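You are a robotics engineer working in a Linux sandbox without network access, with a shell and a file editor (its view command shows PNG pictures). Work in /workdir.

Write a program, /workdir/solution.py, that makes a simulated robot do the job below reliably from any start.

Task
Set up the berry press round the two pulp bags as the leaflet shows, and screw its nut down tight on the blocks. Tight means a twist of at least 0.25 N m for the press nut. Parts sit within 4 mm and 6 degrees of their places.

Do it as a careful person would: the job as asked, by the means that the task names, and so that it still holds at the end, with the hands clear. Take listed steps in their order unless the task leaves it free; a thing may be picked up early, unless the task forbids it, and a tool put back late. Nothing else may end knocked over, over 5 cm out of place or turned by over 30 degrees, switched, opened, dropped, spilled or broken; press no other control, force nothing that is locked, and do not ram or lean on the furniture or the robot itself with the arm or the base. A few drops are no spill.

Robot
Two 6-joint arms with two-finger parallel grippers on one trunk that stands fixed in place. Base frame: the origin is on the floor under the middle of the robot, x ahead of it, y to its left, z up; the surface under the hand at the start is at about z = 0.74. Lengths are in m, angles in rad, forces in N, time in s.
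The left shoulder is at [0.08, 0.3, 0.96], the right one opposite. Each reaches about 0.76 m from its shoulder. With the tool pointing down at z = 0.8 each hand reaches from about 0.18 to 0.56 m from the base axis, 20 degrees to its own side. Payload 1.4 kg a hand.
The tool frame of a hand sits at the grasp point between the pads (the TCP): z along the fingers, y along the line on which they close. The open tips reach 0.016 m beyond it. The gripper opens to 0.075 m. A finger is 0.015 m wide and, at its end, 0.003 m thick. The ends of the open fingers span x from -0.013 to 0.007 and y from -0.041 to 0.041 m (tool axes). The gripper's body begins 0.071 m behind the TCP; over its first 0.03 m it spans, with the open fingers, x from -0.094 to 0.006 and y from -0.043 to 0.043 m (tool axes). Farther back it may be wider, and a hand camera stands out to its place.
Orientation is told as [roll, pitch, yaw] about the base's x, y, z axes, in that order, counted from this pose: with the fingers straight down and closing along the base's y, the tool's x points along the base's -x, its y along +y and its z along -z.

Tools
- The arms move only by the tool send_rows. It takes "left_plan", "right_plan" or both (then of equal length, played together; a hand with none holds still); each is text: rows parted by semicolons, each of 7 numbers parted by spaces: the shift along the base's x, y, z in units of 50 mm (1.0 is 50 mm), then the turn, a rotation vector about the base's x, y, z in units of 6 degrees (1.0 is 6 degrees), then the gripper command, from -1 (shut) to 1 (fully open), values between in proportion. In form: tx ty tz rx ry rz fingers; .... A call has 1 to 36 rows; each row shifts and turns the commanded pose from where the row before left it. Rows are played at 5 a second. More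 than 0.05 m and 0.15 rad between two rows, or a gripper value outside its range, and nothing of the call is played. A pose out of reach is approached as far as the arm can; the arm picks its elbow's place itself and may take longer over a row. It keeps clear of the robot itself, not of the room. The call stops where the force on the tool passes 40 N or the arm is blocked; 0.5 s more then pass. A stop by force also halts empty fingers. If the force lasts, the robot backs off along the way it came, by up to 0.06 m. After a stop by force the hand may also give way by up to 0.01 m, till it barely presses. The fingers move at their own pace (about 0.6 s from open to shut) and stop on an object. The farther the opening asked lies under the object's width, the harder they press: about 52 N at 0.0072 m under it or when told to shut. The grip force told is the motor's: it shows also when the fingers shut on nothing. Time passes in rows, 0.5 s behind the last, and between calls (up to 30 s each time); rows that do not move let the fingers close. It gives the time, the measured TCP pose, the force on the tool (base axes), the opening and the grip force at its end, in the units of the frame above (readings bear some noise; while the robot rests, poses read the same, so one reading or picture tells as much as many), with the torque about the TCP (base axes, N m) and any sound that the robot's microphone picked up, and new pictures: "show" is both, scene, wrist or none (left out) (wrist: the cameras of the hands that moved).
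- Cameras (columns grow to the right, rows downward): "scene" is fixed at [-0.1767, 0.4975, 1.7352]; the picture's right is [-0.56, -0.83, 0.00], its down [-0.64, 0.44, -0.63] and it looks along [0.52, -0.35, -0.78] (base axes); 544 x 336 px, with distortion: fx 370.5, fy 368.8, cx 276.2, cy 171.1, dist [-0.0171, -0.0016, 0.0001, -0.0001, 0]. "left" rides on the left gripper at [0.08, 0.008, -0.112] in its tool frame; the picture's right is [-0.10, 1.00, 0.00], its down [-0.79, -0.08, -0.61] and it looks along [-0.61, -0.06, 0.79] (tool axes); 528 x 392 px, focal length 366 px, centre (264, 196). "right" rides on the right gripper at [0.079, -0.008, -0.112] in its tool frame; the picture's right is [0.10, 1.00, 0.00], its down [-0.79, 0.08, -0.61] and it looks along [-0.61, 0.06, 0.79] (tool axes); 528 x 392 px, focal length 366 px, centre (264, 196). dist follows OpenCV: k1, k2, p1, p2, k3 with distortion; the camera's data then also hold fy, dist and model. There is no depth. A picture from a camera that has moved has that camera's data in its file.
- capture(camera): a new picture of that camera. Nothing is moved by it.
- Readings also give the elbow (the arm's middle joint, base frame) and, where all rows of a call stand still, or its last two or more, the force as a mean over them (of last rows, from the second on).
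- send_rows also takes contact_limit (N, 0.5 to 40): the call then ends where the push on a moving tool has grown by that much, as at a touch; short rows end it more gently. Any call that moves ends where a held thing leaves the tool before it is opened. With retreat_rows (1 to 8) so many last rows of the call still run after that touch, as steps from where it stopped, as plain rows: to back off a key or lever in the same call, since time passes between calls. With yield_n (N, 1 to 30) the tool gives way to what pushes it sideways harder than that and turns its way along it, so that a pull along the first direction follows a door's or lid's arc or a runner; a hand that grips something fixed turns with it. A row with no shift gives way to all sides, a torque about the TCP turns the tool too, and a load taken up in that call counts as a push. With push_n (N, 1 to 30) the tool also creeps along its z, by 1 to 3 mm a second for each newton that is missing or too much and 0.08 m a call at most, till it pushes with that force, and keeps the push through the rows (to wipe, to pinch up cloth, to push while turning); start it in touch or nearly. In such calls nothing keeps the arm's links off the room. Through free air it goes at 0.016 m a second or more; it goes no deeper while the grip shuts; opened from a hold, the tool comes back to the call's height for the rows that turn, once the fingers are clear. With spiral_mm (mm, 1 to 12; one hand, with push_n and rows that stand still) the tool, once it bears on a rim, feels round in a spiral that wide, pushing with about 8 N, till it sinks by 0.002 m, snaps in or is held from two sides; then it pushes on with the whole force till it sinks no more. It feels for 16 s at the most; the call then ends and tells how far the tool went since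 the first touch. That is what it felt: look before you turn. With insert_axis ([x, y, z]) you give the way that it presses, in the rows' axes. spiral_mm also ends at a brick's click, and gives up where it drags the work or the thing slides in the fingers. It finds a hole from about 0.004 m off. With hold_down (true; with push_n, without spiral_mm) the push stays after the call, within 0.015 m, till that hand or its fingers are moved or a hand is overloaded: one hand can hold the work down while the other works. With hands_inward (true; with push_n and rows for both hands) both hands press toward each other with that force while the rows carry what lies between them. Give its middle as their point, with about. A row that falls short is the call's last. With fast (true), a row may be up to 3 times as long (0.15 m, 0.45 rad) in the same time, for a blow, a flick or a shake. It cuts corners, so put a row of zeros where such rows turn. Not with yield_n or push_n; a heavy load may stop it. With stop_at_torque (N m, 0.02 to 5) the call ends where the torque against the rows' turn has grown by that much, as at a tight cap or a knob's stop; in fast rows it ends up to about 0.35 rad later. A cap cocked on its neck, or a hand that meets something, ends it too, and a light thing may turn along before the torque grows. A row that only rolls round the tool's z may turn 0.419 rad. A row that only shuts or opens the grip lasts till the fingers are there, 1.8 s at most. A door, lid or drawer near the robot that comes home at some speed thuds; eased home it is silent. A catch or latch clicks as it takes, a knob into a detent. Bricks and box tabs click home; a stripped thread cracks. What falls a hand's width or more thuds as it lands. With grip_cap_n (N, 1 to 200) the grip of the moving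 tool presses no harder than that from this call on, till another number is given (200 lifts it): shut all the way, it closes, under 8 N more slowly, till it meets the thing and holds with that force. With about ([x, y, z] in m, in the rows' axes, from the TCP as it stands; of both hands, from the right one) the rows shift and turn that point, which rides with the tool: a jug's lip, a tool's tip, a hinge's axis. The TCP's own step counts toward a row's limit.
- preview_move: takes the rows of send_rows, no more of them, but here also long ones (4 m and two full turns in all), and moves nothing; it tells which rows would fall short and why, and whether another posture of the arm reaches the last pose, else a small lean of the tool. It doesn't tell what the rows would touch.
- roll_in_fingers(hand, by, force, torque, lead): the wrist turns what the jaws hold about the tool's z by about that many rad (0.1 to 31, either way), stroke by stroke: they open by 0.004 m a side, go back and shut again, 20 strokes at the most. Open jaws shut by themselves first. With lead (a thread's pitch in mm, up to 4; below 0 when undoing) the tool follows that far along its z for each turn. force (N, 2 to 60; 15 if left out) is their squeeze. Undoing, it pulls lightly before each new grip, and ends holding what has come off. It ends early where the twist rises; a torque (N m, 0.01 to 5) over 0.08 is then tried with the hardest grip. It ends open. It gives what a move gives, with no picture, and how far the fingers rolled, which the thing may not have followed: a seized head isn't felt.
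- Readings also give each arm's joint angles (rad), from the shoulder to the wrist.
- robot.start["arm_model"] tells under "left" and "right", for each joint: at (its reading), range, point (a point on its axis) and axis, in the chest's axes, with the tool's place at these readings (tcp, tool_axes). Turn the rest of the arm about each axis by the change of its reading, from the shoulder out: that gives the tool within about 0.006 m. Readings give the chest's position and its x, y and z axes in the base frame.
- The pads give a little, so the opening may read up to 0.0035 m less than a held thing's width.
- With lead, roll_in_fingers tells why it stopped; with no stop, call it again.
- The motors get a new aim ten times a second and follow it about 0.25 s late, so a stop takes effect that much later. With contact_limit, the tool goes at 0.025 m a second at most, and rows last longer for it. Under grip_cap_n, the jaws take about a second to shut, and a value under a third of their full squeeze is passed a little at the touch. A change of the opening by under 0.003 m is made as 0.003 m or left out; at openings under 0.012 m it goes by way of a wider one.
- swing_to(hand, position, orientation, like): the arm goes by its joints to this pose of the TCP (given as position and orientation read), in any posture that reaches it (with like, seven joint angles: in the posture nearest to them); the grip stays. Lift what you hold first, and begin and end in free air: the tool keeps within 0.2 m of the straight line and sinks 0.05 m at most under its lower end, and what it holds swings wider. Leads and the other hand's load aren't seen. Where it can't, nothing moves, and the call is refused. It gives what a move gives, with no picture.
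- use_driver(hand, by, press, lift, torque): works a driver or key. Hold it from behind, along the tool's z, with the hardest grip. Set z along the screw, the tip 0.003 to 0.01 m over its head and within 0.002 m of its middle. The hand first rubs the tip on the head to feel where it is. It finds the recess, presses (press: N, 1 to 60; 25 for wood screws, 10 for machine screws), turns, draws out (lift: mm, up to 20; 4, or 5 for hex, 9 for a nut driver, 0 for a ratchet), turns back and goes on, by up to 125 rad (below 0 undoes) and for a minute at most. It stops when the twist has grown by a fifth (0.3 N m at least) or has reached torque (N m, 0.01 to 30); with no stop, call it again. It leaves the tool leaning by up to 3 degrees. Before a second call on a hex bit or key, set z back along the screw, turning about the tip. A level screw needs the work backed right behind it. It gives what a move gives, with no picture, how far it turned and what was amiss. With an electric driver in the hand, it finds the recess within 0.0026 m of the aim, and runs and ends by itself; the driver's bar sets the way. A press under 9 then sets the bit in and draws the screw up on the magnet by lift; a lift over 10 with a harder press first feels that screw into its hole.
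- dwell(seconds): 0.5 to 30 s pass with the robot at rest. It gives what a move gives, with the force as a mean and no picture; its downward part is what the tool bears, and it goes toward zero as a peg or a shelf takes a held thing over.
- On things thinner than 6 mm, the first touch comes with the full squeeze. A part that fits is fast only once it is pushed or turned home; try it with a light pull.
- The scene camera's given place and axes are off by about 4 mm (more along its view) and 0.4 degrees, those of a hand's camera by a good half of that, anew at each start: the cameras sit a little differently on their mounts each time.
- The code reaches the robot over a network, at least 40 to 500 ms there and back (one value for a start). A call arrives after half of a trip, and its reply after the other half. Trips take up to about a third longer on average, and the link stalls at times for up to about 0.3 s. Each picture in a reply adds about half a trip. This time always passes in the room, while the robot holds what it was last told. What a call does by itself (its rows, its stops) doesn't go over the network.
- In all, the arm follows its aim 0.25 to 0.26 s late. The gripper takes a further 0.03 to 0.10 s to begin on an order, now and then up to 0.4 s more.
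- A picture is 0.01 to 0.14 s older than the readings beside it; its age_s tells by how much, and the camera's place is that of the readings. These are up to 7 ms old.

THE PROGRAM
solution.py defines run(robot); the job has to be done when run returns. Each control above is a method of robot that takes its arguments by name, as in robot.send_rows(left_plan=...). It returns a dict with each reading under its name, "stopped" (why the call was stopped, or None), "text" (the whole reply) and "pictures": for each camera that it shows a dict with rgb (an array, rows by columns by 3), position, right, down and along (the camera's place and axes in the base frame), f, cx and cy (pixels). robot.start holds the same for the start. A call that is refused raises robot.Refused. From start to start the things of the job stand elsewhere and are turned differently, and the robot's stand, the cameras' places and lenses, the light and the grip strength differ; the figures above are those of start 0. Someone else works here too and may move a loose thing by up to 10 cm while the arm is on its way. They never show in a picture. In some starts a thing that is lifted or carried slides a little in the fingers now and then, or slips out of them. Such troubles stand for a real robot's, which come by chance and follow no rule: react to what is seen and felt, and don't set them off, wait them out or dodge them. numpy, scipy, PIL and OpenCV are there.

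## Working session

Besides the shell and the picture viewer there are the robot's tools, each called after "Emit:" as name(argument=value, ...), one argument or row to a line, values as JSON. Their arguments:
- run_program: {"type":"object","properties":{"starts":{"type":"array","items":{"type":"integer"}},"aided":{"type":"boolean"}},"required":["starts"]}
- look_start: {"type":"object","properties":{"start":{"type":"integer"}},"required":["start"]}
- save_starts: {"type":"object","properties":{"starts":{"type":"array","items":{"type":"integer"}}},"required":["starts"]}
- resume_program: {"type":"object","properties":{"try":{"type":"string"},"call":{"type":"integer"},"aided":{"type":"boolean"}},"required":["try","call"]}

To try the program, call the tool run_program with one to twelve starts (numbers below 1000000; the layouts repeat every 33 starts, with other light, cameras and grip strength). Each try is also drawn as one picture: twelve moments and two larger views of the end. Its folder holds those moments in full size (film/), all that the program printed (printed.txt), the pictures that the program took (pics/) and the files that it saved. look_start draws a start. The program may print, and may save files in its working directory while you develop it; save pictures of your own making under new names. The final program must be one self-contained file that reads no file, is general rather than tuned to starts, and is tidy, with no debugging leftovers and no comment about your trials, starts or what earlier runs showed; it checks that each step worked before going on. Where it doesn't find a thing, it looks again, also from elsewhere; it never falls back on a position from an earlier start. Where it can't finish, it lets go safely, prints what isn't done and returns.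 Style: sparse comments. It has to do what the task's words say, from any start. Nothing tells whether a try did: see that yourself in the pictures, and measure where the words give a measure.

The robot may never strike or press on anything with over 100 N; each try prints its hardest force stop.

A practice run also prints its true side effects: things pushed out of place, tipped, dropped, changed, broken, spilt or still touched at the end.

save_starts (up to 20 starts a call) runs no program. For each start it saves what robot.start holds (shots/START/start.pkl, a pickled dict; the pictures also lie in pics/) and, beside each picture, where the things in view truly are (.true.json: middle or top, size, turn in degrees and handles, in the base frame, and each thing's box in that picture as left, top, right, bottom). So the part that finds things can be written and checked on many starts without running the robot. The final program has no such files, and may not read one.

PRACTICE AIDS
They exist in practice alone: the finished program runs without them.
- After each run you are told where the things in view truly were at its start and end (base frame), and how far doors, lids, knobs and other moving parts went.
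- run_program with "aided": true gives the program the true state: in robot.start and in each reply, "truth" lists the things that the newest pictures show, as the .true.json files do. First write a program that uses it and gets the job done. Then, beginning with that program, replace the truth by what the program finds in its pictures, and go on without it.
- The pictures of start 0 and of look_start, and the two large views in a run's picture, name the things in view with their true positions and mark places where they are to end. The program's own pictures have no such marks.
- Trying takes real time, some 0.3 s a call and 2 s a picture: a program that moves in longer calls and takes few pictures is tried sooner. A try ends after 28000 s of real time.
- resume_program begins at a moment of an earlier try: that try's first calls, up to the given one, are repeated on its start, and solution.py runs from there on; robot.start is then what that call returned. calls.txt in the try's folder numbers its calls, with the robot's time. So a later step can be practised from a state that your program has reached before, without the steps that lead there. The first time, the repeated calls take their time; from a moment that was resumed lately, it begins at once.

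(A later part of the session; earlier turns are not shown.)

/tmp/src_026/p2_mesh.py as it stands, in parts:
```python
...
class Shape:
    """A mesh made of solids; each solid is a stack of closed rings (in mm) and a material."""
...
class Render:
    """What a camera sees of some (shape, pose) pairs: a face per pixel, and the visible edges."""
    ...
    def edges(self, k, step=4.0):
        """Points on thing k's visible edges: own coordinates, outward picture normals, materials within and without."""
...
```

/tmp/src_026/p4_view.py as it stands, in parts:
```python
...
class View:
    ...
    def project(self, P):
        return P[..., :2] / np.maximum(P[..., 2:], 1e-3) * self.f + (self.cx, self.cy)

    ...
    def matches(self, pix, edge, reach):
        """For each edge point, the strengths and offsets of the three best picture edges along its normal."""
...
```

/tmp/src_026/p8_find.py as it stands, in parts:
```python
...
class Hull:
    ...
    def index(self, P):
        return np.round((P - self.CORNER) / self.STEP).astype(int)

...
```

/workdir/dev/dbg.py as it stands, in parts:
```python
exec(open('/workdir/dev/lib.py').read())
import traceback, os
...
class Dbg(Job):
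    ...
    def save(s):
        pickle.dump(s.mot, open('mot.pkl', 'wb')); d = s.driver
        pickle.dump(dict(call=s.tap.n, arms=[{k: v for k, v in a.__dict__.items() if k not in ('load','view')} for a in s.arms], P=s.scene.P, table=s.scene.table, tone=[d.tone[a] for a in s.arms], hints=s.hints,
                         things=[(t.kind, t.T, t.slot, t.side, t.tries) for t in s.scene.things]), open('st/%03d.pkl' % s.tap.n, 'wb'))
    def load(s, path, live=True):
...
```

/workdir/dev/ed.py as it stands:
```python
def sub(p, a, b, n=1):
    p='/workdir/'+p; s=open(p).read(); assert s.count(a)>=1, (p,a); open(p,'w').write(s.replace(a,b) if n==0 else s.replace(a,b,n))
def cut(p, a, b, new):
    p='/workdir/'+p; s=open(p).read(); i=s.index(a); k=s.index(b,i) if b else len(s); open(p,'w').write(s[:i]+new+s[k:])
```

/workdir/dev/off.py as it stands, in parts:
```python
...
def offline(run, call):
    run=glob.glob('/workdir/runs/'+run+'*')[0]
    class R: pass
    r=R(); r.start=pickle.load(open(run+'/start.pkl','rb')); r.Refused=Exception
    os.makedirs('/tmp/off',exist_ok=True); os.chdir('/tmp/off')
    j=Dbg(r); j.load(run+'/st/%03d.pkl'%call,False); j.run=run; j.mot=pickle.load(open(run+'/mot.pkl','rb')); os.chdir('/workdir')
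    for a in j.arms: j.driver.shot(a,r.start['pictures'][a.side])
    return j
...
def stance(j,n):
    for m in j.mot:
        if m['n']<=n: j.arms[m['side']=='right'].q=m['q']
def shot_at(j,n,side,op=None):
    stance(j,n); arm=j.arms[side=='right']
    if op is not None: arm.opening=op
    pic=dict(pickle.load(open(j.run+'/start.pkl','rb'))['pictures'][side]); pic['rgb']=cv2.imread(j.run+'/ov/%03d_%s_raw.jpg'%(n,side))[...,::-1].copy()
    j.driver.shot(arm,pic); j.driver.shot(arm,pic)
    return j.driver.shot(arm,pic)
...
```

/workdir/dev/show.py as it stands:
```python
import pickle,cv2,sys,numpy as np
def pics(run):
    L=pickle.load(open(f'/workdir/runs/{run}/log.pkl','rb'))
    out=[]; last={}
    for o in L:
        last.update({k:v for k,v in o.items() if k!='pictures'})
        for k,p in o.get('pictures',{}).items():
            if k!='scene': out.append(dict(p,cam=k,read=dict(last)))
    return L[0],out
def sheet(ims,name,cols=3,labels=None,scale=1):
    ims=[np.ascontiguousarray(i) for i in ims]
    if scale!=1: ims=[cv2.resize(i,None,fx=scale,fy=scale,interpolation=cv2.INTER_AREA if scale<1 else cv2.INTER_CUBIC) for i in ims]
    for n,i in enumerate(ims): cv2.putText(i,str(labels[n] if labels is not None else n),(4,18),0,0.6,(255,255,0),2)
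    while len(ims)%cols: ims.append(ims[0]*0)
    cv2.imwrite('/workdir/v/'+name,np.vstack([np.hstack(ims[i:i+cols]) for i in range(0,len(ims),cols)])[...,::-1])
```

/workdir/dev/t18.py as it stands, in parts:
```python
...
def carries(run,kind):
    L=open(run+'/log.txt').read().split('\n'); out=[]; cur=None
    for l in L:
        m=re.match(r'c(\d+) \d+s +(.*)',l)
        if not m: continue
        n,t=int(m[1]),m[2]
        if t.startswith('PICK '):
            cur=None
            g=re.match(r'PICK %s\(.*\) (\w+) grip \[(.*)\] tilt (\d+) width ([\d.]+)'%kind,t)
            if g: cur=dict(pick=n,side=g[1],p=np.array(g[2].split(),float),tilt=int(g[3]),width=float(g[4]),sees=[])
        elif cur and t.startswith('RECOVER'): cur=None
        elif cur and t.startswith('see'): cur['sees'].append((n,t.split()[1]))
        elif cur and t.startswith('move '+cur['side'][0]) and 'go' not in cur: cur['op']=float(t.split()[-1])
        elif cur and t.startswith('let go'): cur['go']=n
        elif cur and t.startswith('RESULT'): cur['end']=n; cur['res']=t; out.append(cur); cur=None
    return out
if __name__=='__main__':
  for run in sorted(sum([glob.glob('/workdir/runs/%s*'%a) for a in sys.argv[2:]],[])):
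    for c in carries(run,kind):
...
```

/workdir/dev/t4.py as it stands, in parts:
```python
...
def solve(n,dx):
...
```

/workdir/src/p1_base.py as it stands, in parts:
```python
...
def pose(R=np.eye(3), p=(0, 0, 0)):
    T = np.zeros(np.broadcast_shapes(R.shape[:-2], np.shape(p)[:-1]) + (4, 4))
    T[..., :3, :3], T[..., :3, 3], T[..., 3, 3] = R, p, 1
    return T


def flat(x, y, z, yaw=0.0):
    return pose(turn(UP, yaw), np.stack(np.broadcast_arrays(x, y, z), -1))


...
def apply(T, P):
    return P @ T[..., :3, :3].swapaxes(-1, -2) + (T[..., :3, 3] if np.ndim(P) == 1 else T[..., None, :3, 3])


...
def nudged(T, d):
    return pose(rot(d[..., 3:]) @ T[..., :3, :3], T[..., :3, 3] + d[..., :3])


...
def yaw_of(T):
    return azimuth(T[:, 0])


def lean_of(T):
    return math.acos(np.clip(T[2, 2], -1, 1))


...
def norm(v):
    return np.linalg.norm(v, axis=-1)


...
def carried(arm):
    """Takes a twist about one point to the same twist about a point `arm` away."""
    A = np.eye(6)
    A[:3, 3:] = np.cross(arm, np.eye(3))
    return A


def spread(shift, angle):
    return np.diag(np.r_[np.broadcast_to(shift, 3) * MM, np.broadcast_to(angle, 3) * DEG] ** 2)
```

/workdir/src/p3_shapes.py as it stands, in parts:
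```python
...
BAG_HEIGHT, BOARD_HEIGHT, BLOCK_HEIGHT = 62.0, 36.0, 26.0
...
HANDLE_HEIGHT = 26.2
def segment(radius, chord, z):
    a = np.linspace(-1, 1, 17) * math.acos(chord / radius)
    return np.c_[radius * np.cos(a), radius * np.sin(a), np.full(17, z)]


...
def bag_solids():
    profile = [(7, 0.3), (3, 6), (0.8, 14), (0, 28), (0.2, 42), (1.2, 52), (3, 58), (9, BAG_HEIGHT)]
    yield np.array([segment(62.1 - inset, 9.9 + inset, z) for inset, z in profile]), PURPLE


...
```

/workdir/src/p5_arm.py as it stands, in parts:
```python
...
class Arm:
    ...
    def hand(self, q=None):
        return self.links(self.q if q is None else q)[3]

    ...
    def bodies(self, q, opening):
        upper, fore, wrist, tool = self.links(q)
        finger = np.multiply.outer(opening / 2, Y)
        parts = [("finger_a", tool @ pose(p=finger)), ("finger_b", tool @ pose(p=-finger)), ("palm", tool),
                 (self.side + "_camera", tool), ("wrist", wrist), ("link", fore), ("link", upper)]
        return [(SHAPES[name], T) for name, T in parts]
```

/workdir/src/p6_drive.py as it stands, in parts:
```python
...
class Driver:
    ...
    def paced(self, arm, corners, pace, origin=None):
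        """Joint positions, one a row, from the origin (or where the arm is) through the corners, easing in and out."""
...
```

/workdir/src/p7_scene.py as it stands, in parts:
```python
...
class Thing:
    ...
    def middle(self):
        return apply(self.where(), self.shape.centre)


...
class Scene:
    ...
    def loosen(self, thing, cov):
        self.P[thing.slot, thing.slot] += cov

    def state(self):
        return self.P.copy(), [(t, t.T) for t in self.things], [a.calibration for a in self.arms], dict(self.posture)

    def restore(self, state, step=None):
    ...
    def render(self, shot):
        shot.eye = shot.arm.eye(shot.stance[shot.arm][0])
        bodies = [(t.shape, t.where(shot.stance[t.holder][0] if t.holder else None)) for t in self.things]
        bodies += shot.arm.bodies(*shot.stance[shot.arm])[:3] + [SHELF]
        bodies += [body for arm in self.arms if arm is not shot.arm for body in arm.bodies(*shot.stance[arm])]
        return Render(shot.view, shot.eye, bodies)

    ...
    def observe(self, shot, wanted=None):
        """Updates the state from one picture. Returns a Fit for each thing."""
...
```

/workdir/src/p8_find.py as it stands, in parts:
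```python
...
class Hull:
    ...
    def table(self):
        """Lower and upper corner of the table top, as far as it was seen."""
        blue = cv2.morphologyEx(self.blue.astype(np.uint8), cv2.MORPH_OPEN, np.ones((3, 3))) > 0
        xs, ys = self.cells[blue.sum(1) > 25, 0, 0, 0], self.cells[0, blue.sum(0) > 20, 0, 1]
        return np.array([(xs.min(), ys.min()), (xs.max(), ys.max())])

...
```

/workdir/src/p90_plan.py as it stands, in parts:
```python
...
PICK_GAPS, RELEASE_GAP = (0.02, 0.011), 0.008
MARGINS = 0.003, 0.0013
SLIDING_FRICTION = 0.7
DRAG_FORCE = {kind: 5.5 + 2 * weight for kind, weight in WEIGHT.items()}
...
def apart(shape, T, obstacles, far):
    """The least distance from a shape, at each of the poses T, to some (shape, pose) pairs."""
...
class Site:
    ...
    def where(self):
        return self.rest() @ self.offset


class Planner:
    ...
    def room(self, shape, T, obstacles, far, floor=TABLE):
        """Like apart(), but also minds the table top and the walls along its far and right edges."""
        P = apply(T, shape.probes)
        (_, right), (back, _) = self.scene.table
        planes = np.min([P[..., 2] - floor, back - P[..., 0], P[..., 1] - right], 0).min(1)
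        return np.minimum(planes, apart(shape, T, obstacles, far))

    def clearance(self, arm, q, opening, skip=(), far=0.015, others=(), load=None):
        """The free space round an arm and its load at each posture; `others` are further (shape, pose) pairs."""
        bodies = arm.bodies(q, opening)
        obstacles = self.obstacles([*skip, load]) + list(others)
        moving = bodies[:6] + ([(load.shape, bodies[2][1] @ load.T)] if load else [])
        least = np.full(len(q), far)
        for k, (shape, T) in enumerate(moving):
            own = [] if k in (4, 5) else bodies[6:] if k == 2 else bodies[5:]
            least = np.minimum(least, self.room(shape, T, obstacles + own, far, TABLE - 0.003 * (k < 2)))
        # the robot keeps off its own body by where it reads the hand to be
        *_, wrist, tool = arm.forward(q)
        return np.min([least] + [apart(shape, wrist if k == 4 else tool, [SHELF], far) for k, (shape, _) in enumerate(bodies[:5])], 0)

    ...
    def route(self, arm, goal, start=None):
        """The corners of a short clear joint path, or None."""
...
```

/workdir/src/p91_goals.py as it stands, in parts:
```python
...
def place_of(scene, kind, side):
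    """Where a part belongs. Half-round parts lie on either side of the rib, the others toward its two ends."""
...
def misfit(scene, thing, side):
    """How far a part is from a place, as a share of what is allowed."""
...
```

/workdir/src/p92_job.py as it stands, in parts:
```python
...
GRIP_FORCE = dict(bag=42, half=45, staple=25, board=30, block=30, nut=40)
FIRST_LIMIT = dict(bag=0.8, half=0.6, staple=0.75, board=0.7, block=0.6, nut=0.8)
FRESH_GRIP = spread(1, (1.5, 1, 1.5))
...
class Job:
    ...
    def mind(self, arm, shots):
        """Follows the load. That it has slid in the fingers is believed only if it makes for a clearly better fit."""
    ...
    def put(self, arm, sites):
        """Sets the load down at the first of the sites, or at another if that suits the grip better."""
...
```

View /workdir/v/a.png

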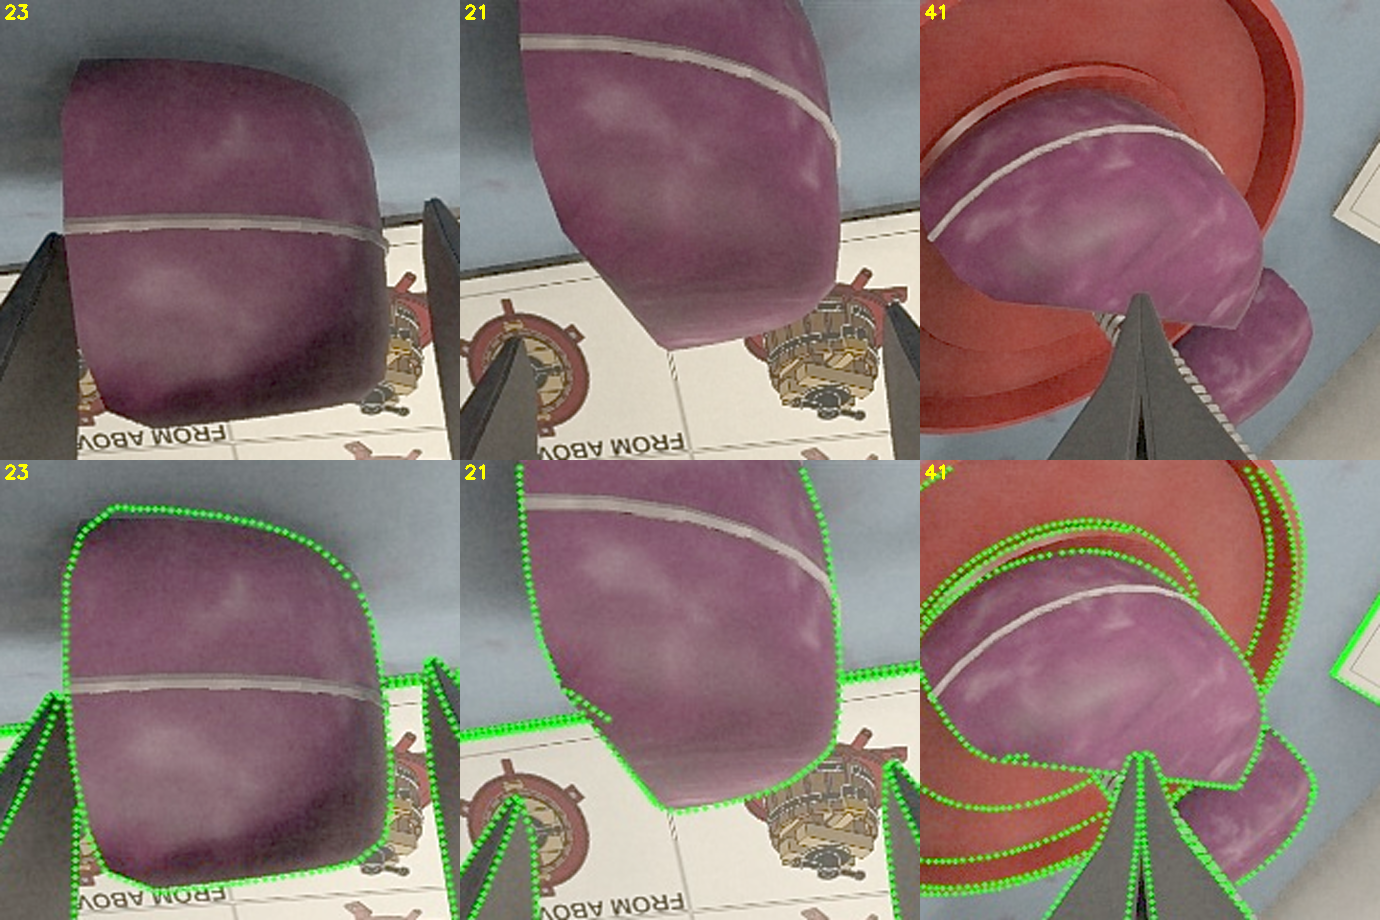

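```bash
cd /workdir && grep -l "ends" dev/*.py; ls dev; python3 - <<'E'
import json,glob
f=sorted(glob.glob('/workdir/shots/0/pics/*.true.json'))[0]
for t in json.load(open(f)) if isinstance(json.load(open(f)),list) else json.load(open(f)).get('things'):
    print({k:v for k,v in t.items() if k not in('box',)})
E
```

```text
dev/ba.py
dev/lib.py
dev/ov.py
dev/p2_mesh.py
__pycache__
ba.pkl
ba.py
ba2.pkl
ba2.py
build.sh
dbg.py
ed.py
err.py
err2.py
fit0.py
fr.py
grips.py
hist.py
kin.py
layouts.pkl
layouts.py
leaf.py
lg.sh
lib.py
map.py
mot0.py
mot1.py
off.py
ov.py
p1_base.py
p2_mesh.py
p4_view.py
par.py
room.py
show.py
surv.py
t1.py
t10.py
t11.py
t12.py
t13.py
t14.py
t15.py
t16.py
t17.py
t18.py
t2.py
t3.py
t4.py
t5.py
t6.py
t7.py
t8.py
t9.py
{'name': 'pulp bag', 'centre': [0.599, -0.063, 0.771], 'size': [0.052, 0.123, 0.062], 'yaw': -63.0, 'tilt': 0, 'foot_top_z': [0.74, 0.802]}
{'name': 'basket half', 'centre': [0.405, -0.395, 0.787], 'size': [0.072, 0.181, 0.095], 'yaw': -22.0, 'tilt': 0, 'foot_top_z': [0.74, 0.835]}
{'name': 'brass staple', 'centre': [0.378, -0.218, 0.766], 'size': [0.034, 0.01, 0.044], 'yaw': -86.0, 'tilt': 0, 'foot_top_z': [0.744, 0.788]}
{'name': 'half-round board', 'centre': [0.283, 0.182, 0.758], 'size': [0.054, 0.126, 0.036], 'yaw': -121.0, 'tilt': 0, 'foot_top_z': [0.74, 0.776]}
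{'name': 'press block', 'centre': [0.277, -0.225, 0.753], 'size': [0.11, 0.026, 0.026], 'yaw': -76.0, 'tilt': 0, 'foot_top_z': [0.74, 0.766]}
{'name': 'pulp bag', 'centre': [0.565, 0.147, 0.771], 'size': [0.052, 0.123, 0.062], 'yaw': 44.0, 'tilt': 0, 'foot_top_z': [0.74, 0.802]}
{'name': 'basket half', 'centre': [0.453, 0.357, 0.787], 'size': [0.072, 0.181, 0.095], 'yaw': 7.0, 'tilt': 0, 'foot_top_z': [0.74, 0.835]}
{'name': 'brass staple', 'centre': [0.374, -0.152, 0.766], 'size': [0.034, 0.01, 0.044], 'yaw': -86.0, 'tilt': 0, 'foot_top_z': [0.744, 0.788]}
{'name': 'half-round board', 'centre': [0.31, 0.388, 0.758], 'size': [0.054, 0.126, 0.036], 'yaw': -17.0, 'tilt': 0, 'foot_top_z': [0.74, 0.776]}
{'name': 'press block', 'centre': [0.475, -0.201, 0.753], 'size': [0.11, 0.026, 0.026], 'yaw': 152.0, 'tilt': 0, 'foot_top_z': [0.74, 0.766]}
{'name': 'press nut', 'centre': [0.332, 0.041, 0.758], 'size': [0.12, 0.068, 0.036], 'yaw': -142.0, 'tilt': 0, 'foot_top_z': [0.74, 0.776]}
{'name': 'staple holder', 'centre': [0.376, -0.185, 0.754], 'size': [0.112, 0.04, 0.028], 'yaw': -86.0, 'tilt': 0, 'foot_top_z': [0.74, 0.768]}
{'name': 'leaflet', 'centre': [0.769, 0.327, 0.873], 'size': [0.42, 0.193, 0.265], 'yaw': -87.0, 'tilt': 0, 'foot_top_z': [0.74, 1.005]}
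```

```bash
cd /workdir && export OMP_NUM_THREADS=1 OPENBLAS_NUM_THREADS=1 && cat > dev/t19.py <<'E'
import sys; sys.argv=['x','bag']
src=open('/workdir/dev/t18.py').read().split("if __name__")[0]; exec(src)
D=[]; g=0
def grab(j,t,n,side,op):
    st=j.scene.state()
    try: sh=shot_at(j,n,side,op)
    except Exception as e: return
    j.scene.observe(sh,[x for x in j.scene.things if x.kind!='bag']); r=j.scene.render(sh); k=j.scene.things.index(t)
    e=r.edges(k)
    if e is not None and len(e['points'])>50:
        names=[next(nm for nm,s in SHAPES.items() if s is shp) for shp,_ in r.things]
        D.append(dict(g=g,run=j.run,n=n,side=side,tone=j.driver.tone[sh.arm].copy(),f=sh.view.f,cx=sh.view.cx,cy=sh.view.cy,eye=sh.eye,bodies=[(nm,T) for nm,(_,T) in zip(names,r.things)],k=k))
    j.scene.restore(st)
for run in sorted(glob.glob('/workdir/runs/036*')+glob.glob('/workdir/runs/035*')[:6]):
    log=open(run+'/log.txt').read().split('\n')
    def opening(n,side):
        op=0
        for l in log:
            m=re.match(r'c(\d+) \d+s +move (\w) .* op ([\d.]+)',l)
            if m and int(m[1])<=n and m[2]==side[0]: op=float(m[3])*MM
        return op
    for c in carries(run,'bag'):
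        name=os.path.basename(run)
        try: j0=offline(name,c['pick']); j=offline(name,c['end'])
        except Exception as e: continue
        arm=j.arms[c['side']=='right']; stance(j,c['go']); t=min(j.scene.of('bag'),key=lambda t:norm(t.middle()-arm.hand()[:3,3]))
        t0=j0.scene.things[j.scene.things.index(t)] if len(j0.scene.things)==len(j.scene.things) else None
        sees=sorted(set(c['sees']))
        if t0 is not None and t0.kind=='bag' and t0.T[2,3]<TABLE+0.003 and lean_of(t0.T)<2*DEG:
            g+=1
            for n,s in sees[:2]:
                for a in j0.arms: a.opening=opening(n,a.side)
                grab(j0,t0,n,c['side'],None)
        g+=1
        for n,s in sees:
            if n>c['go']:
                for ch in s:
                    for a in j.arms: a.opening=opening(n,a.side)
                    grab(j,t,n,'left' if ch=='l' else 'right',None)
    print(run,len(D),flush=True)
pickle.dump(D,open('/tmp/bagdata.pkl','wb'))
E
timeout 570 python3 dev/t19.py | tail -2
```

```text
/workdir/runs/036_start164 250
/workdir/runs/036_start176 262
```

```bash
cd /workdir && export OMP_NUM_THREADS=1 OPENBLAS_NUM_THREADS=1 && cat > dev/t20.py <<'E'
exec(open('/workdir/dev/lib.py').read())
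D=pickle.load(open('/tmp/bagdata.pkl','rb'))
def rings(th):
    th=th.reshape(-1,4); p=math.acos(10/62); a=np.linspace(-1,1,17)*p
    return np.array([np.c_[c+(o-c)*(62*np.cos(a)-10)/52,h*np.sin(a)/math.sin(p),np.full(17,z)] for z,c,o,h in th])
def shape(th): return Shape([(rings(th),PURPLE)])
def verts(th):
    r=rings(th); return (np.concatenate([r[:1]*0+r[0].mean(0),r,r[:1]*0+r[-1].mean(0)])*MM).reshape(-1,3)
prof=[(7,0.3),(3,6),(0.8,14),(0.1,23),(0,31),(0.2,42),(1.2,52),(3,58),(9,62)]
th0=np.array([(z,9.9+i,62.1-i,math.sqrt((62.1-i)**2-(9.9+i)**2)) for i,z in prof]).ravel()
for d in D:
    d['view']=View(dict(rgb=cv2.imread(d['run']+'/ov/%03d_%s_raw.jpg'%(d['n'],d['side']))[...,::-1].copy(),f=d['f'],cx=d['cx'],cy=d['cy']),d['tone'])
    d['view'].chance=d['view'].chance.astype(np.float16); d['view'].smooth=d['view'].smooth.astype(np.float16); d['view'].rgb=None
def fit(th0,make,V,free,rounds=(7,5,4,4,3,3,3)):
    G=sorted({d['g'] for d in D}); th=th0.copy(); n=len(th); gx={g:np.zeros(6) for g in G}
    for d in D: d['x']=np.zeros(6)
    for reach in rounds:
        S=make(th); V0=V(th); dV=np.stack([(V(th+0.01*e)-V0)/0.01 for e in np.eye(n)],-1)
        Ht,bt,back,score=np.diag(1/free**2),-(th-th0)/free**2,{},[]
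        for g in G:
            ds=[d for d in D if d['g']==g]; m=n+6+6*len(ds); H=np.zeros((m,m)); b=np.zeros(m)
            T0=ds[0]['bodies'][ds[0]['k']][1]; table=T0[2,3]<TABLE+0.004
            sg=np.r_[3*MM,3*MM,(0.4 if table else 0.7)*MM,(0.3 if table else 0.8)*DEG,(0.3 if table else .8)*DEG,3*DEG]
            level=flat(*T0[:2,3],TABLE if table else TABLE+0.045 if T0[2,3]>TABLE+.035 else T0[2,3],yaw_of(T0))
            H[n:n+6,n:n+6]+=np.diag(1/sg**2); b[n:n+6]-=gx[g]/sg**2
            for i,d in enumerate(ds):
                si=np.r_[[0.7*MM]*3,[0.25*DEG]*3]; sl=slice(n+6+6*i,n+12+6*i); H[sl,sl]+=np.diag(1/si**2); b[sl]-=d['x']/si**2
                T=nudged(level,gx[g]+d['x']); B=[(S if nm=='bag' else SHAPES[nm],TT) for nm,TT in d['bodies']]; B[d['k']]=(S,T)
                v=d['view']; r=Render(v,d['eye'],B); e=r.edges(d['k'])
                if e is None: continue
                keep=e['rim']; e={k:x[keep] for k,x in e.items()}
                if keep.sum()<10: continue
                c,s=v.chance,v.smooth; v.chance,v.smooth=c.astype(np.float32),s.astype(np.float32)
                W=apply(T,e['points']); C=apply(inv(d['eye']),W); nn=e['normal']; st,off=v.matches(v.project(C),e,reach); v.chance,v.smooth=c,s
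                gr=(np.c_[nn,-(nn*C[:,:2]).sum(1)/C[:,2]]*v.f/C[:,2:])@d['eye'][:3,:3].T
                w=st*np.exp(-0.5*(off/(reach*0.45))**2); tot=w.sum(1); o=(w*off).sum(1)/(tot+1e-9); wt=0.3*tot/(tot+.15)
                w1=(st*np.exp(-0.5*off**2)).sum(1); score.append(((w1/(w1+.15)).mean(),C[:,2].mean()))
                dP=dV[e['ends'][:,0]]*(1-e['t'][...,None])+dV[e['ends'][:,1]]*e['t'][...,None]
                J=np.zeros((len(W),m)); J[:,:n]=np.einsum('pi,pik->pk',gr@T[:3,:3],dP); J[:,n:n+6]=J[:,sl]=np.c_[gr,np.cross(W-T[:3,3],gr)]
                H+=J.T@(J*wt[:,None]); b+=J.T@(wt*o)
            K=np.linalg.inv(H[n:,n:]); Ht+=H[:n,:n]-H[:n,n:]@K@H[n:,:n]; bt+=b[:n]-H[:n,n:]@K@b[n:]; back[g]=(K,b[n:],H[n:,:n],ds)
        dt=np.linalg.solve(Ht,bt); th=th+dt
        for g,(K,b,Hn,ds) in back.items():
            x=K@(b-Hn@dt); gx[g]=gx[g]+x[:6]
            for i,d in enumerate(ds): d['x']=d['x']+x[6+6*i:12+6*i]
        sc=np.array(score); print(reach,'score %.3f near %.3f'%(sc[:,0].mean(),sc[sc[:,1]<0.13,0].mean()),flush=True)
    return th,np.sqrt(np.diag(np.linalg.inv(Ht)))
if __name__=='__main__':
    th,sd=fit(th0,shape,verts,np.tile([1.5,3,3,3.],len(prof)),(7,7,5,5,4,4,3,3,3))
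    print(np.c_[th0.reshape(-1,4),th.reshape(-1,4),sd.reshape(-1,4)].round(1)); np.save('/tmp/th.npy',th)
E
timeout 570 python3 dev/t20.py
```

```text
7 score 0.575 near 0.302
7 score 0.698 near 0.568
5 score 0.708 near 0.627
5 score 0.718 near 0.672
4 score 0.718 near 0.682
4 score 0.712 near 0.664
3 score 0.708 near 0.655
3 score 0.707 near 0.653
3 score 0.704 near 0.649
[[ 0.3 16.9 55.1 52.4  2.8 13.6 58.6 53.   0.1  0.3  0.3  0.2]
 [ 6.  12.9 59.1 57.7  6.4 11.8 60.  57.2  0.2  0.3  0.3  0.2]
 [14.  10.7 61.3 60.4 14.1 10.1 61.4 60.6  0.3  0.3  0.3  0.1]
 [23.  10.  62.  61.2 30.7  9.5 61.6 61.4  0.2  0.3  0.3  0.1]
 [31.   9.9 62.1 61.3 31.7  9.7 62.3 62.   0.1  0.3  0.3  0.1]
 [42.  10.1 61.9 61.1 43.3 10.  61.8 61.2  1.2  0.3  0.3  0.1]
 [52.  11.1 60.9 59.9 48.2 10.3 61.6 60.8  0.2  0.3  0.3  0.1]
 [58.  12.9 59.1 57.7 57.7 12.3 59.6 55.8  0.1  0.3  0.3  0.1]
 [62.  18.9 53.1 49.6 61.7 16.8 55.1 45.3  0.1  0.3  0.3  0.3]]
```

```bash
cd /workdir && export OMP_NUM_THREADS=1 OPENBLAS_NUM_THREADS=1 && cat > dev/t21.py <<'E'
exec(open('/workdir/dev/t20.py').read().split("if __name__")[0])
def rings(th):
    r,c,m=th[:3]; return np.array([(segment(r,c,z)-(m,0,0))*(s/60,s/60,1)+(m,0,0) for z,s in th[3:].reshape(-1,2)])
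th0=np.r_[62.1,9.9,36,np.array([(0.3,0.74*60),(4.3,0.91*60),(14,0.985*60),(31,60),(48,0.985*60),(57.7,0.91*60),(61.7,0.74*60)]).ravel()]
th,sd=fit(th0,shape,verts,np.r_[1,1,2,[1,2]*3,0.01,0.01,[1,2]*3],(7,5,4,4,3,3))
print(th[:3],sd[:3]); print(th[3:].reshape(-1,2)/(1,60))
E
timeout 570 python3 dev/t21.py
```

```text
7 score 0.620 near 0.352
5 score 0.709 near 0.580
4 score 0.721 near 0.662
4 score 0.728 near 0.679
3 score 0.731 near 0.692
3 score 0.734 near 0.675
[62.804 10.446 37.258] [0.061 0.066 0.198]
[[ 0.619  0.744]
 [ 4.302  0.896]
 [13.425  0.975]
 [31.     1.   ]
 [47.839  0.983]
 [57.758  0.903]
 [61.841  0.728]]
```

```bash
cd /workdir && export OMP_NUM_THREADS=1 OPENBLAS_NUM_THREADS=1 && grep -n "BAG_HEIGHT\|BOARD_HEIGHT\|BLOCK_HEIGHT\|HANDLE_HEIGHT" src/*.py | cut -c1-120; cp -r src /tmp/src_036; cat > dev/t22.py <<'E'
import sys; ARGS=sys.argv[1:]; sys.argv=['x',ARGS[0]]
src=open('/workdir/dev/t18.py').read().split("if __name__")[0]; exec(src)
exec(os.environ.get('PATCH',''))
E=[]
for run in sorted(sum([glob.glob('/workdir/runs/%s*'%a) for a in ARGS[1:]],[])):
    log=open(run+'/log.txt').read().split('\n')
    def opening(n,side):
        op=0
        for l in log:
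            m=re.match(r'c(\d+) \d+s +move (\w) .* op ([\d.]+)',l)
            if m and int(m[1])<=n and m[2]==side[0]: op=float(m[3])*MM
        return op
    for c in carries(run,kind):
        if 'stop' in c['res']: continue
        name=os.path.basename(run)
        try: j=offline(name,c['pick'])
        except Exception as e: continue
        sc=j.scene; arm=j.arms[c['side']=='right']; sees=sorted(set(c['sees']))
        def shots(n,s):
            for a in j.arms: a.opening=opening(n,a.side)
            return [shot_at(j,n,'left' if ch=='l' else 'right') for ch in s]
        first=next(m['n'] for m in j.mot if m['n']>c['pick'] and m['load']==kind)
        stance(j,first-1); t=min(sc.of(kind),key=lambda t:norm(t.middle()-arm.hand()[:3,3])); j.focus=None
        sc.loosen(t,spread((3,3,0),(0,0,2))); es=[]
        for n,s in sees:
            if n<first: j.see(shots(n,s))
        stance(j,first-2); G=GRIPS[kind].T; held=inv(t.T)@arm.hand(); G=G[np.argmin(norm(gap(G,held)*(30,30,30,3,3,3))+(norm(G[:,:3,3]*1e3-c['p'])>1.5))]
        along=gap(pose(),inv(t.T@G)@arm.hand())*(1,0,1,0,1,0); held=inv(G@nudged(pose(),along)); arm.load=t; about=carried(held[:3,3])
        sc.put(t,held,about@FRESH_GRIP@about.T,arm)
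        try:
            for n,s in sees:
                if first<=n<=c['go']: j.mind(arm,shots(n,s))
        except Setback as e: print(name,e); continue
        drift=gap(held@pose(p=G[:3,3]),t.T@pose(p=G[:3,3]))
        stance(j,c['go']); T=t.where(); arm.load=None
        side=min((1,-1)[:PARTS[kind]],key=lambda s:misfit(sc,t,s)); P=place_of(sc,kind,side)
        sc.put(t,flat(*T[:2,3],P[2,3],yaw_of(T)),LET_GO)
        for n,s in sees:
            if n>c['go']: es.append(j.see(shots(n,s))[t].edges); 
        C=pose(p=t.shape.centre); e=gap(T@C,t.T@C); e[[1,3,5]]*=side; E.append(e)
        print(name[9:],c['side'][0],c['p'].astype(int),'drift',f6(drift),'err',f6(e),np.round(es,2),flush=True)
E=np.array(E); print('mean',f6(E.mean(0)),'rms',f6(np.sqrt((E**2).mean(0))))
E
python3 - <<'E'
import sys; sys.path.insert(0,'/workdir/dev')
from ed import *
sub('src/p3_shapes.py','''    profile = [(7, 0.3), (3, 6), (0.8, 14), (0, 28), (0.2, 42), (1.2, 52), (3, 58), (9, BAG_HEIGHT)]
    yield np.array([segment(62.1 - inset, 9.9 + inset, z) for inset, z in profile]), PURPLE
''','''    profile, middle = [(0.5, 0.737), (4.3, 0.9), (13.7, 0.98), (31, 1), (48.2, 0.98), (57.7, 0.9), (61.7, 0.737)], 36.7 * X
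    yield np.array([(segment(62.4, 10, z) - middle) * (scale, scale, 1) + middle for z, scale in profile]), PURPLE
''')
E
(timeout 560 python3 dev/t22.py bag 036_start13 036_start14 > /tmp/a.txt 2>&1 & timeout 560 python3 dev/t22.py bag 036_start15 036_start16 036_start17 > /tmp/b.txt 2>&1; wait); cat /tmp/a.txt /tmp/b.txt | sed -E 's/ +/ /g'
```

```text
src/p3_shapes.py:7:BAG_HEIGHT, BOARD_HEIGHT, BLOCK_HEIGHT = 62.0, 36.0, 26.0
src/p3_shapes.py:12:HANDLE_HEIGHT = 26.2
src/p3_shapes.py:32:    profile = [(7, 0.3), (3, 6), (0.8, 14), (0, 28), (0.2, 42), (1.2, 52), (3, 58), (9, BAG_HEIGHT)]
src/p3_shapes.py:63:        yield moved(lathe([(5, 16), (5, 46.4)] + ball, 12), (0, 0, HANDLE_HEIGHT), (0, a, 0)), DARK
src/p92_job.py:386:        return nut.T[2, 3] - max(block.T[2, 3] for block in self.scene.of("block")) - BLOCK_HEIGHT * 
132 r [ 34 -34 42] drift [-0.6 0.3 1.1|-2.6 1.8 -1.1] err [-0.5 -0.6 -0.6|-1.3 2.0 -0.6] [0.71]
132 l [34 34 42] drift [-1.2 -1.2 0.3|0.4 -0.5 0.1] err [0.7 1.0 -0.8|-1.7 0.6 0.0] [0.69 0.74 0.64]
134 l [34 34 42] drift [-0.4 -1.2 -0.2|0.1 0.2 -0.0] err [0.2 0.9 -1.3|-1.4 0.2 0.3] [0.68 0.8 0.68]
134 r [ 34 -34 42] drift [-0.1 1.1 -1.2|-0.2 1.0 -0.2] err [-0.2 1.1 -0.1|-1.9 -0.0 0.1] [0.63 0.64 0.65]
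134 r [ 35 -26 50] drift [0.1 0.5 0.2|0.1 -0.8 -0.7] err [0.1 1.1 -0.2|-1.7 0.5 -0.2] [0.63]
136 r [34 34 42] drift [-0.4 -0.1 0.8|2.0 0.0 1.4] err [0.4 1.1 -0.4|-1.6 0.4 -0.2] [0.75]
136 r [ 34 -34 42] drift [-0.3 1.5 1.2|0.9 -0.4 0.4] err [-0.6 0.9 -0.5|-2.5 0.7 -0.7] [0.66 0.71 0.68]
139 r [35 26 42] drift [-1.3 0.4 3.2|2.3 1.9 1.8] err [-0.5 0.6 -1.2|-1.3 2.3 -0.2] [0.69 0.65 0.77]
139 r [34 34 42] drift [1.2 -1.2 -0.0|-0.1 0.0 -0.9] err [0.0 0.8 -0.3|-0.9 -0.1 0.3] [0.75]
139 l [ 35 -26 50] drift [0.6 0.3 -0.7|-0.5 -0.2 -0.3] err [-0.8 0.4 -1.0|-1.4 1.1 0.8] [0.59 0.59 0.59]
142 l [34 34 42] drift [0.2 -1.2 0.5|1.0 0.0 0.3] err [0.5 1.1 -1.3|-1.5 0.4 0.5] [0.72]
142 r [ 34 -35 40] drift [2.9 1.4 -1.0|-0.5 -0.6 -1.8] err [-0.8 -0.0 -0.3|-1.3 1.0 -0.7] [0.7 0.61 0.67]
142 l [ 34 -34 42] drift [2.3 0.3 0.6|-0.8 -1.0 -1.3] err [-0.9 0.8 -0.9|-2.9 1.4 0.1] [0.62 0.7 0.65]
144 l [34 34 42] drift [-1.4 -1.1 0.9|0.8 0.1 0.7] err [0.6 -0.3 -1.8|-0.8 1.4 -0.1] [0.72 0.77 0.69]
144 l [34 34 42] drift [-1.0 -1.2 -0.2|1.3 -0.2 -0.3] err [-1.1 3.1 -3.8|-1.5 0.6 -0.4] [0.71 0.75 0.73]
144 r [ 34 -34 42] drift [-0.5 1.3 -0.0|-0.4 -1.1 0.5] err [0.6 1.0 -0.2|-2.4 0.5 0.3] [0.69 0.67 0.73]
mean [-0.1 0.8 -0.9|-1.6 0.8 -0.0] rms [0.6 1.1 1.3|1.7 1.1 0.4]
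153 r [34 34 42] drift [-3.4 0.9 3.9|4.3 1.5 3.5] err [-1.3 0.1 -1.1|-1.1 0.6 -0.1] [0.66]
153 l [ 34 -34 42] drift [-0.9 0.6 1.3|-1.1 -1.0 -1.3] err [-0.4 0.8 -0.7|-2.7 2.9 -0.2] [0.63]
154 l [ 34 -34 42] drift [-1.4 -0.1 1.2|-2.4 1.6 -1.4] err [0.4 1.2 -0.3|-1.9 1.2 -0.6] [0.62]
154 l [35 26 42] drift [0.4 -0.8 -0.9|0.7 0.3 -0.4] err [1.0 -0.7 -4.7|-1.3 1.6 -0.9] [0.69]
158 l [ 35 -26 42] drift [-0.2 0.6 1.1|-0.5 0.4 0.2] err [0.2 0.2 -0.5|-1.5 0.5 0.0] [0.64 0.69 0.64]
158 l [ 34 -34 42] drift [-0.7 1.3 -0.2|-0.3 -0.5 0.2] err [-1.3 -1.4 -2.9|-1.5 0.9 -0.0] [0.64 0.73 0.67]
158 l [ 34 -34 42] drift [1.9 1.1 0.4|-0.1 0.1 0.5] err [1.2 -0.4 -1.2|-1.5 1.4 0.3] [0.61]
158 l [35 26 50] drift [-0.1 -0.9 -0.4|0.1 0.0 -0.0] err [0.7 1.4 -0.7|-1.9 0.5 -0.0] [0.7]
159 l [34 34 42] drift [0.4 -1.6 -0.4|-0.2 -0.2 0.1] err [0.4 0.9 -0.9|-1.7 0.8 0.1] [0.69]
159 r [ 35 -26 42] drift [-0.4 0.1 -0.3|-0.6 0.3 -0.2] err [0.2 0.8 -4.8|-1.7 0.8 0.3] [0.64]
164 r [ 34 -34 42] drift [-0.6 0.8 1.0|-1.3 0.1 -0.8] err [-1.0 0.1 -0.9|-1.7 0.7 0.2] [0.72]
164 l [35 26 50] drift [0.1 -0.1 1.2|0.9 0.5 1.1] err [0.1 0.8 -1.9|-1.7 1.2 -0.1] [0.73 0.76 0.65]
164 l [35 26 50] drift [0.1 -0.4 1.7|0.0 0.9 0.5] err [-0.0 0.9 -1.3|-1.8 0.6 -0.0] [0.72]
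176 l [34 34 42] drift [1.3 -1.2 -0.0|1.0 0.2 0.6] err [0.3 0.6 -1.0|-1.5 0.7 0.5] [0.71]
176 l [ 35 -26 42] drift [-0.4 0.5 1.0|-0.1 0.1 0.4] err [-0.9 0.0 -3.2|-1.1 1.4 0.0] [0.67]
mean [-0.0 0.4 -1.7|-1.6 1.1 -0.0] rms [0.8 0.8 2.2|1.7 1.2 0.3]
```

```bash
cd /workdir && export OMP_NUM_THREADS=1 OPENBLAS_NUM_THREADS=1 && grep -l "other arm" runs/0*/log.txt; grep -h "out of reach" runs/03*/log.txt | sed -E 's/.*\(row [0-9]+: //' | cut -c1-70 | sort | uniq -c; cat > /tmp/t.py <<'E'
exec(open('/workdir/dev/off.py').read())
j=offline('036_start164',254)
N='fa fb palm cam wrist fore upper'.split()
for n in (261,263,264,268,273,274,276,283):
    stance(j,n); L,R=j.arms
    res=sorted((float(apart(a,Ta[None],[(b,Tb)],0.15)[0]),N[i],N[k]) for i,(a,Ta) in enumerate(L.bodies(L.q,0.026)) for k,(b,Tb) in enumerate(R.bodies(R.q,0)))
    print(n,[(round(d*1e3),a,b) for d,a,b in res[:4]],L.q,R.q)
E
python3 /tmp/t.py
```

```text
runs/033_start205/log.txt
runs/036_start164/log.txt
      1 the arm can't take that pose from this posture; short by 0.0 m and 0.0
      2 the arm would meet the other arm; short by 0.004 m and 0.0 rad)']
      1 the arm would meet the other arm; short by 0.009 m and 0.017 rad)']
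261 [(150, 'cam', 'cam'), (150, 'cam', 'fa'), (150, 'cam', 'fb'), (150, 'cam', 'fore')] [-0.086  0.855  0.892  1.402  2.393  1.464] [-0.201 -0.089  1.723  1.355  1.393 -0.608]
263 [(38, 'palm', 'fa'), (39, 'palm', 'fb'), (39, 'fore', 'wrist'), (45, 'fb', 'fa')] [-0.086  0.855  0.892  1.402  2.393  1.464] [ 1.008  0.79   0.953  0.799  2.177 -0.127]
264 [(38, 'fore', 'wrist'), (47, 'palm', 'fb'), (47, 'palm', 'fa'), (54, 'fb', 'fb')] [-0.088  0.875  0.919  1.355  2.392  1.469] [ 1.008  0.79   0.953  0.799  2.177 -0.127]
268 [(38, 'fore', 'wrist'), (47, 'palm', 'fb'), (47, 'palm', 'fa'), (54, 'fb', 'fb')] [-0.088  0.872  0.925  1.352  2.393  1.467] [ 1.008  0.79   0.953  0.799  2.177 -0.127]
273 [(37, 'palm', 'fa'), (37, 'palm', 'fb'), (39, 'fore', 'wrist'), (44, 'fb', 'fa')] [-0.089  0.859  0.894  1.406  2.392  1.467] [ 1.004  0.792  0.951  0.8    2.177 -0.137]
274 [(40, 'fore', 'wrist'), (51, 'palm', 'fb'), (51, 'palm', 'fa'), (57, 'fb', 'fb')] [-0.084  0.889  0.91   1.35   2.392  1.477] [ 1.004  0.792  0.951  0.8    2.177 -0.137]
276 [(39, 'fore', 'wrist'), (50, 'palm', 'fb'), (50, 'palm', 'fa'), (57, 'fb', 'fb')] [-0.085  0.887  0.918  1.349  2.391  1.471] [ 1.004  0.792  0.951  0.8    2.177 -0.137]
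283 [(70, 'palm', 'fb'), (73, 'fb', 'fa'), (73, 'fb', 'fb'), (74, 'palm', 'fa')] [-0.085  0.882  0.93   1.334  2.39   1.47 ] [0.743 0.605 1.19  0.649 1.576 0.081]
```

```bash
cd /workdir && export OMP_NUM_THREADS=1 OPENBLAS_NUM_THREADS=1 && python3 - <<'E'
import sys; sys.path.insert(0,'/workdir/dev')
from ed import *
sub('src/p90_plan.py','''        """The free space round an arm and its load at each posture; `others` are further (shape, pose) pairs."""
        bodies = arm.bodies(q, opening)
        obstacles = self.obstacles([*skip, load]) + list(others)
''','''        """The free space round an arm and its load at each posture; `others` are the bodies of the other arm."""
        bodies, obstacles = arm.bodies(q, opening), self.obstacles([*skip, load])
''')
sub('src/p90_plan.py','''            least = np.minimum(least, self.room(shape, T, obstacles + own, far, TABLE - 0.003 * (k < 2)))
''','''            least = np.minimum(least, self.room(shape, T, obstacles + own, far, TABLE - 0.003 * (k < 2)))
            least = np.minimum(least, apart(shape, T, others, far + ARM_GAP) - ARM_GAP)
''')
sub('src/p90_plan.py','''MARGINS = 0.003, 0.0013
''','''MARGINS, ARM_GAP = (0.003, 0.0013), 0.025
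''')
sub('src/p3_shapes.py','''BAG_HEIGHT, BOARD_HEIGHT, BLOCK_HEIGHT = 62.0, 36.0, 26.0
''','''BLOCK_HEIGHT, HANDLE_HEIGHT = 26.0, 26.2
''')
sub('src/p3_shapes.py','''HANDLE_HEIGHT = 26.2
''','')
sub('src/p92_job.py','FIRST_LIMIT = dict(bag=0.8,','FIRST_LIMIT = dict(bag=0.65,')
E
cat > dev/t23.py <<'E'
import sys; ARGS=sys.argv[1:]; sys.argv=['x','bag']
src=open('/workdir/dev/t18.py').read().split("if __name__")[0]; exec(src)
exec(os.environ.get('PATCH',''))
S={}
for run in sorted(sum([glob.glob('/workdir/runs/%s*'%a) for a in ARGS],[])):
  for kind in PLACES:
    for c in carries(run,kind):
        name=os.path.basename(run)
        try: j=offline(name,c['pick'])
        except Exception as e: continue
        sc=j.scene; arm=j.arms[c['side']=='right']
        M=[m for m in j.mot if m['n']>c['pick'] and m['load']==kind and m['side']==c['side']]
        stance(j,M[0]['n']-1); t=min(sc.of(kind),key=lambda t:norm(t.middle()-arm.hand()[:3,3])); rest=t.T[2,3]
        sc.put(t,inv(arm.hand())@t.T,FRESH_GRIP,arm); arm.load=t; arm.opening=c['op']*MM
        stance(j,M[0]['n']); goal=M[2 if len(M[1]['cmd'])>=36+9 and 0 else 1]['q']
        t0=time.time(); w=j.planner.route(arm,goal); t0=time.time()-t0
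        if w is None: print(name,kind,'none'); continue
        q=j.driver.paced(arm,w,0.022); T=arm.hand(q)@t.T; P=apply(T,t.shape.verts); h=(P[...,2].min(1)-TABLE)*1e3
        edge=(apply(T,t.shape.centre)[:,0].min()-sc.table[0,0])*1e3
        cl=j.planner.clearance(arm,q,arm.opening,(),0.04,(),t)
        S.setdefault(kind,[]).append((h.mean(),h.max(),h[-1],len(q),t0,edge,np.median(cl)*1e3))
        if os.environ.get('V'): print(name[9:],kind,len(w),h.astype(int)[::2],'%.1fs'%t0,flush=True)
for k,v in S.items(): print(k,len(v),'mean,max,end,rows,time,edge,clear',np.mean(v,0).round(1))
E
V=1 timeout 500 python3 dev/t23.py 036_start176 036_start153 036_start134
```

```text
134 bag 2 [45 65 70 77 88 94] 0.5s
134 bag 1 [40 41 41 41 41 42 42 42 43 43 43 43 42 42] 0.2s
134 bag 2 [ 49  85 127 167 206 190 168 147 128 112  99  87  79  74  73  74  77  83  89] 0.7s
134 bag 1 [95] 0.2s
134 half 3 [ 42  58  74  88  83  77  72  70  72  79  90 108 131 159 190 224 260 253 214 173 130  86  50] 7.3s
134 half 3 [ 49  69  75  82  89  97 106 116 128 142 158 176 198 179 141 102  81] 0.7s
134 half 3 [ 47  80 120 160 201 212 217 221 224 225 217 180 141 102  82] 3.0s
153 bag 3 [ 46  70 102 137 174 211 249 267 261 252 241 229 216 192 149 107  87] 1.9s
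153 bag 3 [ 46  81 121 140 160 180 199 219 239 233 193 152 111  91] 1.6s
153 half 1 [40 45 50 55 61 66 72 77 80] 0.2s
153 half 2 [39 38 38 39 41 44 49 53 57 62 67 72 77 79] 0.6s
153 staple 2 [ 48  65  85 106 127 148 160 152 142 136] 0.2s
153 staple 3 [142 176 195 205 214 222 228 216 177 143] 0.4s
153 staple 2 [ 48  64  83 102 121 139 157 156 147 137] 0.2s
153 board 2 [ 46  67  93 122 151 161 162 161 159 156 153] 0.5s
153 board 1 [41 40 39 38 37 36 35 35 34 34 34 35 36 36 38 39 41 41] 0.2s
153 board 2 [ 43  51  63  78  96 116 139 165 192 222 254 287 315 276 237 196 160] 0.9s
153 block 2 [ 47  72  95 105 114 122 130 138 145 151 156 161 165 168 170] 0.3s
153 block 1 [181] 0.2s
153 block 3 [ 47  67  70  74  77  80  84  87  91  95 100 105 111 117 123 130 138 146 154 162 171 180 188 197 205 191 172] 0.3s
153 nut 2 [ 44  76 117 158 200 213 217 219 219 218] 0.5s
176 bag 2 [46 67 73 80 88 92] 0.2s
176 bag 3 [47 62 55 50 45 42 39 35 32 30 28 27 27 28 31 36 42 49 58 67 51] 0.2s
176 bag 2 [47 83 85 81 78 77 78 80 84 90 94] 0.2s
176 half 2 [45 79 87 83 78] 0.3s
176 half 3 [ 46  66  68  71  74  77  80  83  86  90  94  99 106 114 125 138 136  97  77] 0.5s
176 staple 3 [ 50  77  99 123 147 171 195 219 244 250 214 177 145] 0.5s
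176 staple 2 [ 50  85 100 109 118 127 134] 0.7s
176 board 2 [ 48  70  99 129 160 162 160 158 156 154 153] 0.5s
176 board 1 [40 40 41 41 41 41 41 41 41 41 41 40 40 40 40 40 40 40 41] 0.2s
176 board 3 [ 49  69  76  85  97 110 125 142 161 182 204 228 253 276 236 196 163] 0.6s
176 block 2 [ 37  55  80 107 137 169 202 236 268 301 313 274 233 192 171] 0.8s
176 block 3 [ 47  83 127 160 161 163 167 173 181 190 202 216 232 251 252 212 178] 0.6s
176 nut 3 [ 48  84 121 127 134 142 152 163 175 188 202 218 234 252 224] 0.4s
bag 9 mean,max,end,rows,time,edge,clear [ 95.7 134.5  81.4  23.4   0.6 198.3  32.8]
half 7 mean,max,end,rows,time,edge,clear [ 98.7 156.   74.7  28.4   1.8 212.1  36.5]
staple 5 mean,max,end,rows,time,edge,clear [140.2 188.8 136.7  19.8   0.4  74.5  39. ]
board 6 mean,max,end,rows,time,edge,clear [112.6 166.7 116.9  30.7   0.5  92.1  39.5]
block 5 mean,max,end,rows,time,edge,clear [160.1 228.1 171.7  29.4   0.4 193.1  31.8]
nut 2 mean,max,end,rows,time,edge,clear [170.2 236.  218.6  25.    0.5  88.4  36.6]
```

```bash
cd /workdir && export OMP_NUM_THREADS=1 OPENBLAS_NUM_THREADS=1 && grep -n "route(" src/*.py dev/dbg.py && cat dev/ed.py && (timeout 280 python3 dev/t23.py 036_start13 036_start14 > /tmp/a0.txt & timeout 280 python3 dev/t23.py 036_start15 036_start16 036_start17 > /tmp/b0.txt; wait); cat /tmp/a0.txt /tmp/b0.txt
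```

```text
src/p90_plan.py:137:    def route(self, arm, goal, start=None):
src/p92_job.py:45:            corners = self.planner.route(arm, goal)
def sub(p, a, b, n=1):
    p='/workdir/'+p; s=open(p).read(); assert s.count(a)>=1, (p,a); open(p,'w').write(s.replace(a,b) if n==0 else s.replace(a,b,n))
def cut(p, a, b, new):
    p='/workdir/'+p; s=open(p).read(); i=s.index(a); k=s.index(b,i) if b else len(s); open(p,'w').write(s[:i]+new+s[k:])
bag 25 mean,max,end,rows,time,edge,clear [ 89.4 118.   74.2  19.6   0.5 234.3  29.5]
half 13 mean,max,end,rows,time,edge,clear [102.7 148.7  77.4  28.8   1.3 225.3  38.7]
staple 12 mean,max,end,rows,time,edge,clear [137.7 186.7 136.8  19.    0.4 117.1  37.8]
board 14 mean,max,end,rows,time,edge,clear [123.9 171.2 122.8  26.6   0.6 125.8  37.7]
block 10 mean,max,end,rows,time,edge,clear [155.6 246.7 170.9  33.7   0.5 125.5  40. ]
nut 5 mean,max,end,rows,time,edge,clear [177.4 218.6 217.8  23.6   0.4  94.7  38.2]
bag 19 mean,max,end,rows,time,edge,clear [107.2 142.9  83.5  24.1   0.9 203.7  31. ]
half 14 mean,max,end,rows,time,edge,clear [ 73.9 111.9  74.7  24.1   0.4 218.3  35.1]
staple 14 mean,max,end,rows,time,edge,clear [136.7 185.5 138.3  20.    0.3 107.3  38.8]
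board 16 mean,max,end,rows,time,edge,clear [123.3 196.2 126.3  29.8   0.7 101.5  39.5]
block 13 mean,max,end,rows,time,edge,clear [163.5 242.7 172.2  29.8   0.7 179.   34.5]
nut 6 mean,max,end,rows,time,edge,clear [166.9 224.7 216.8  22.3   0.5  89.6  35.2]
```

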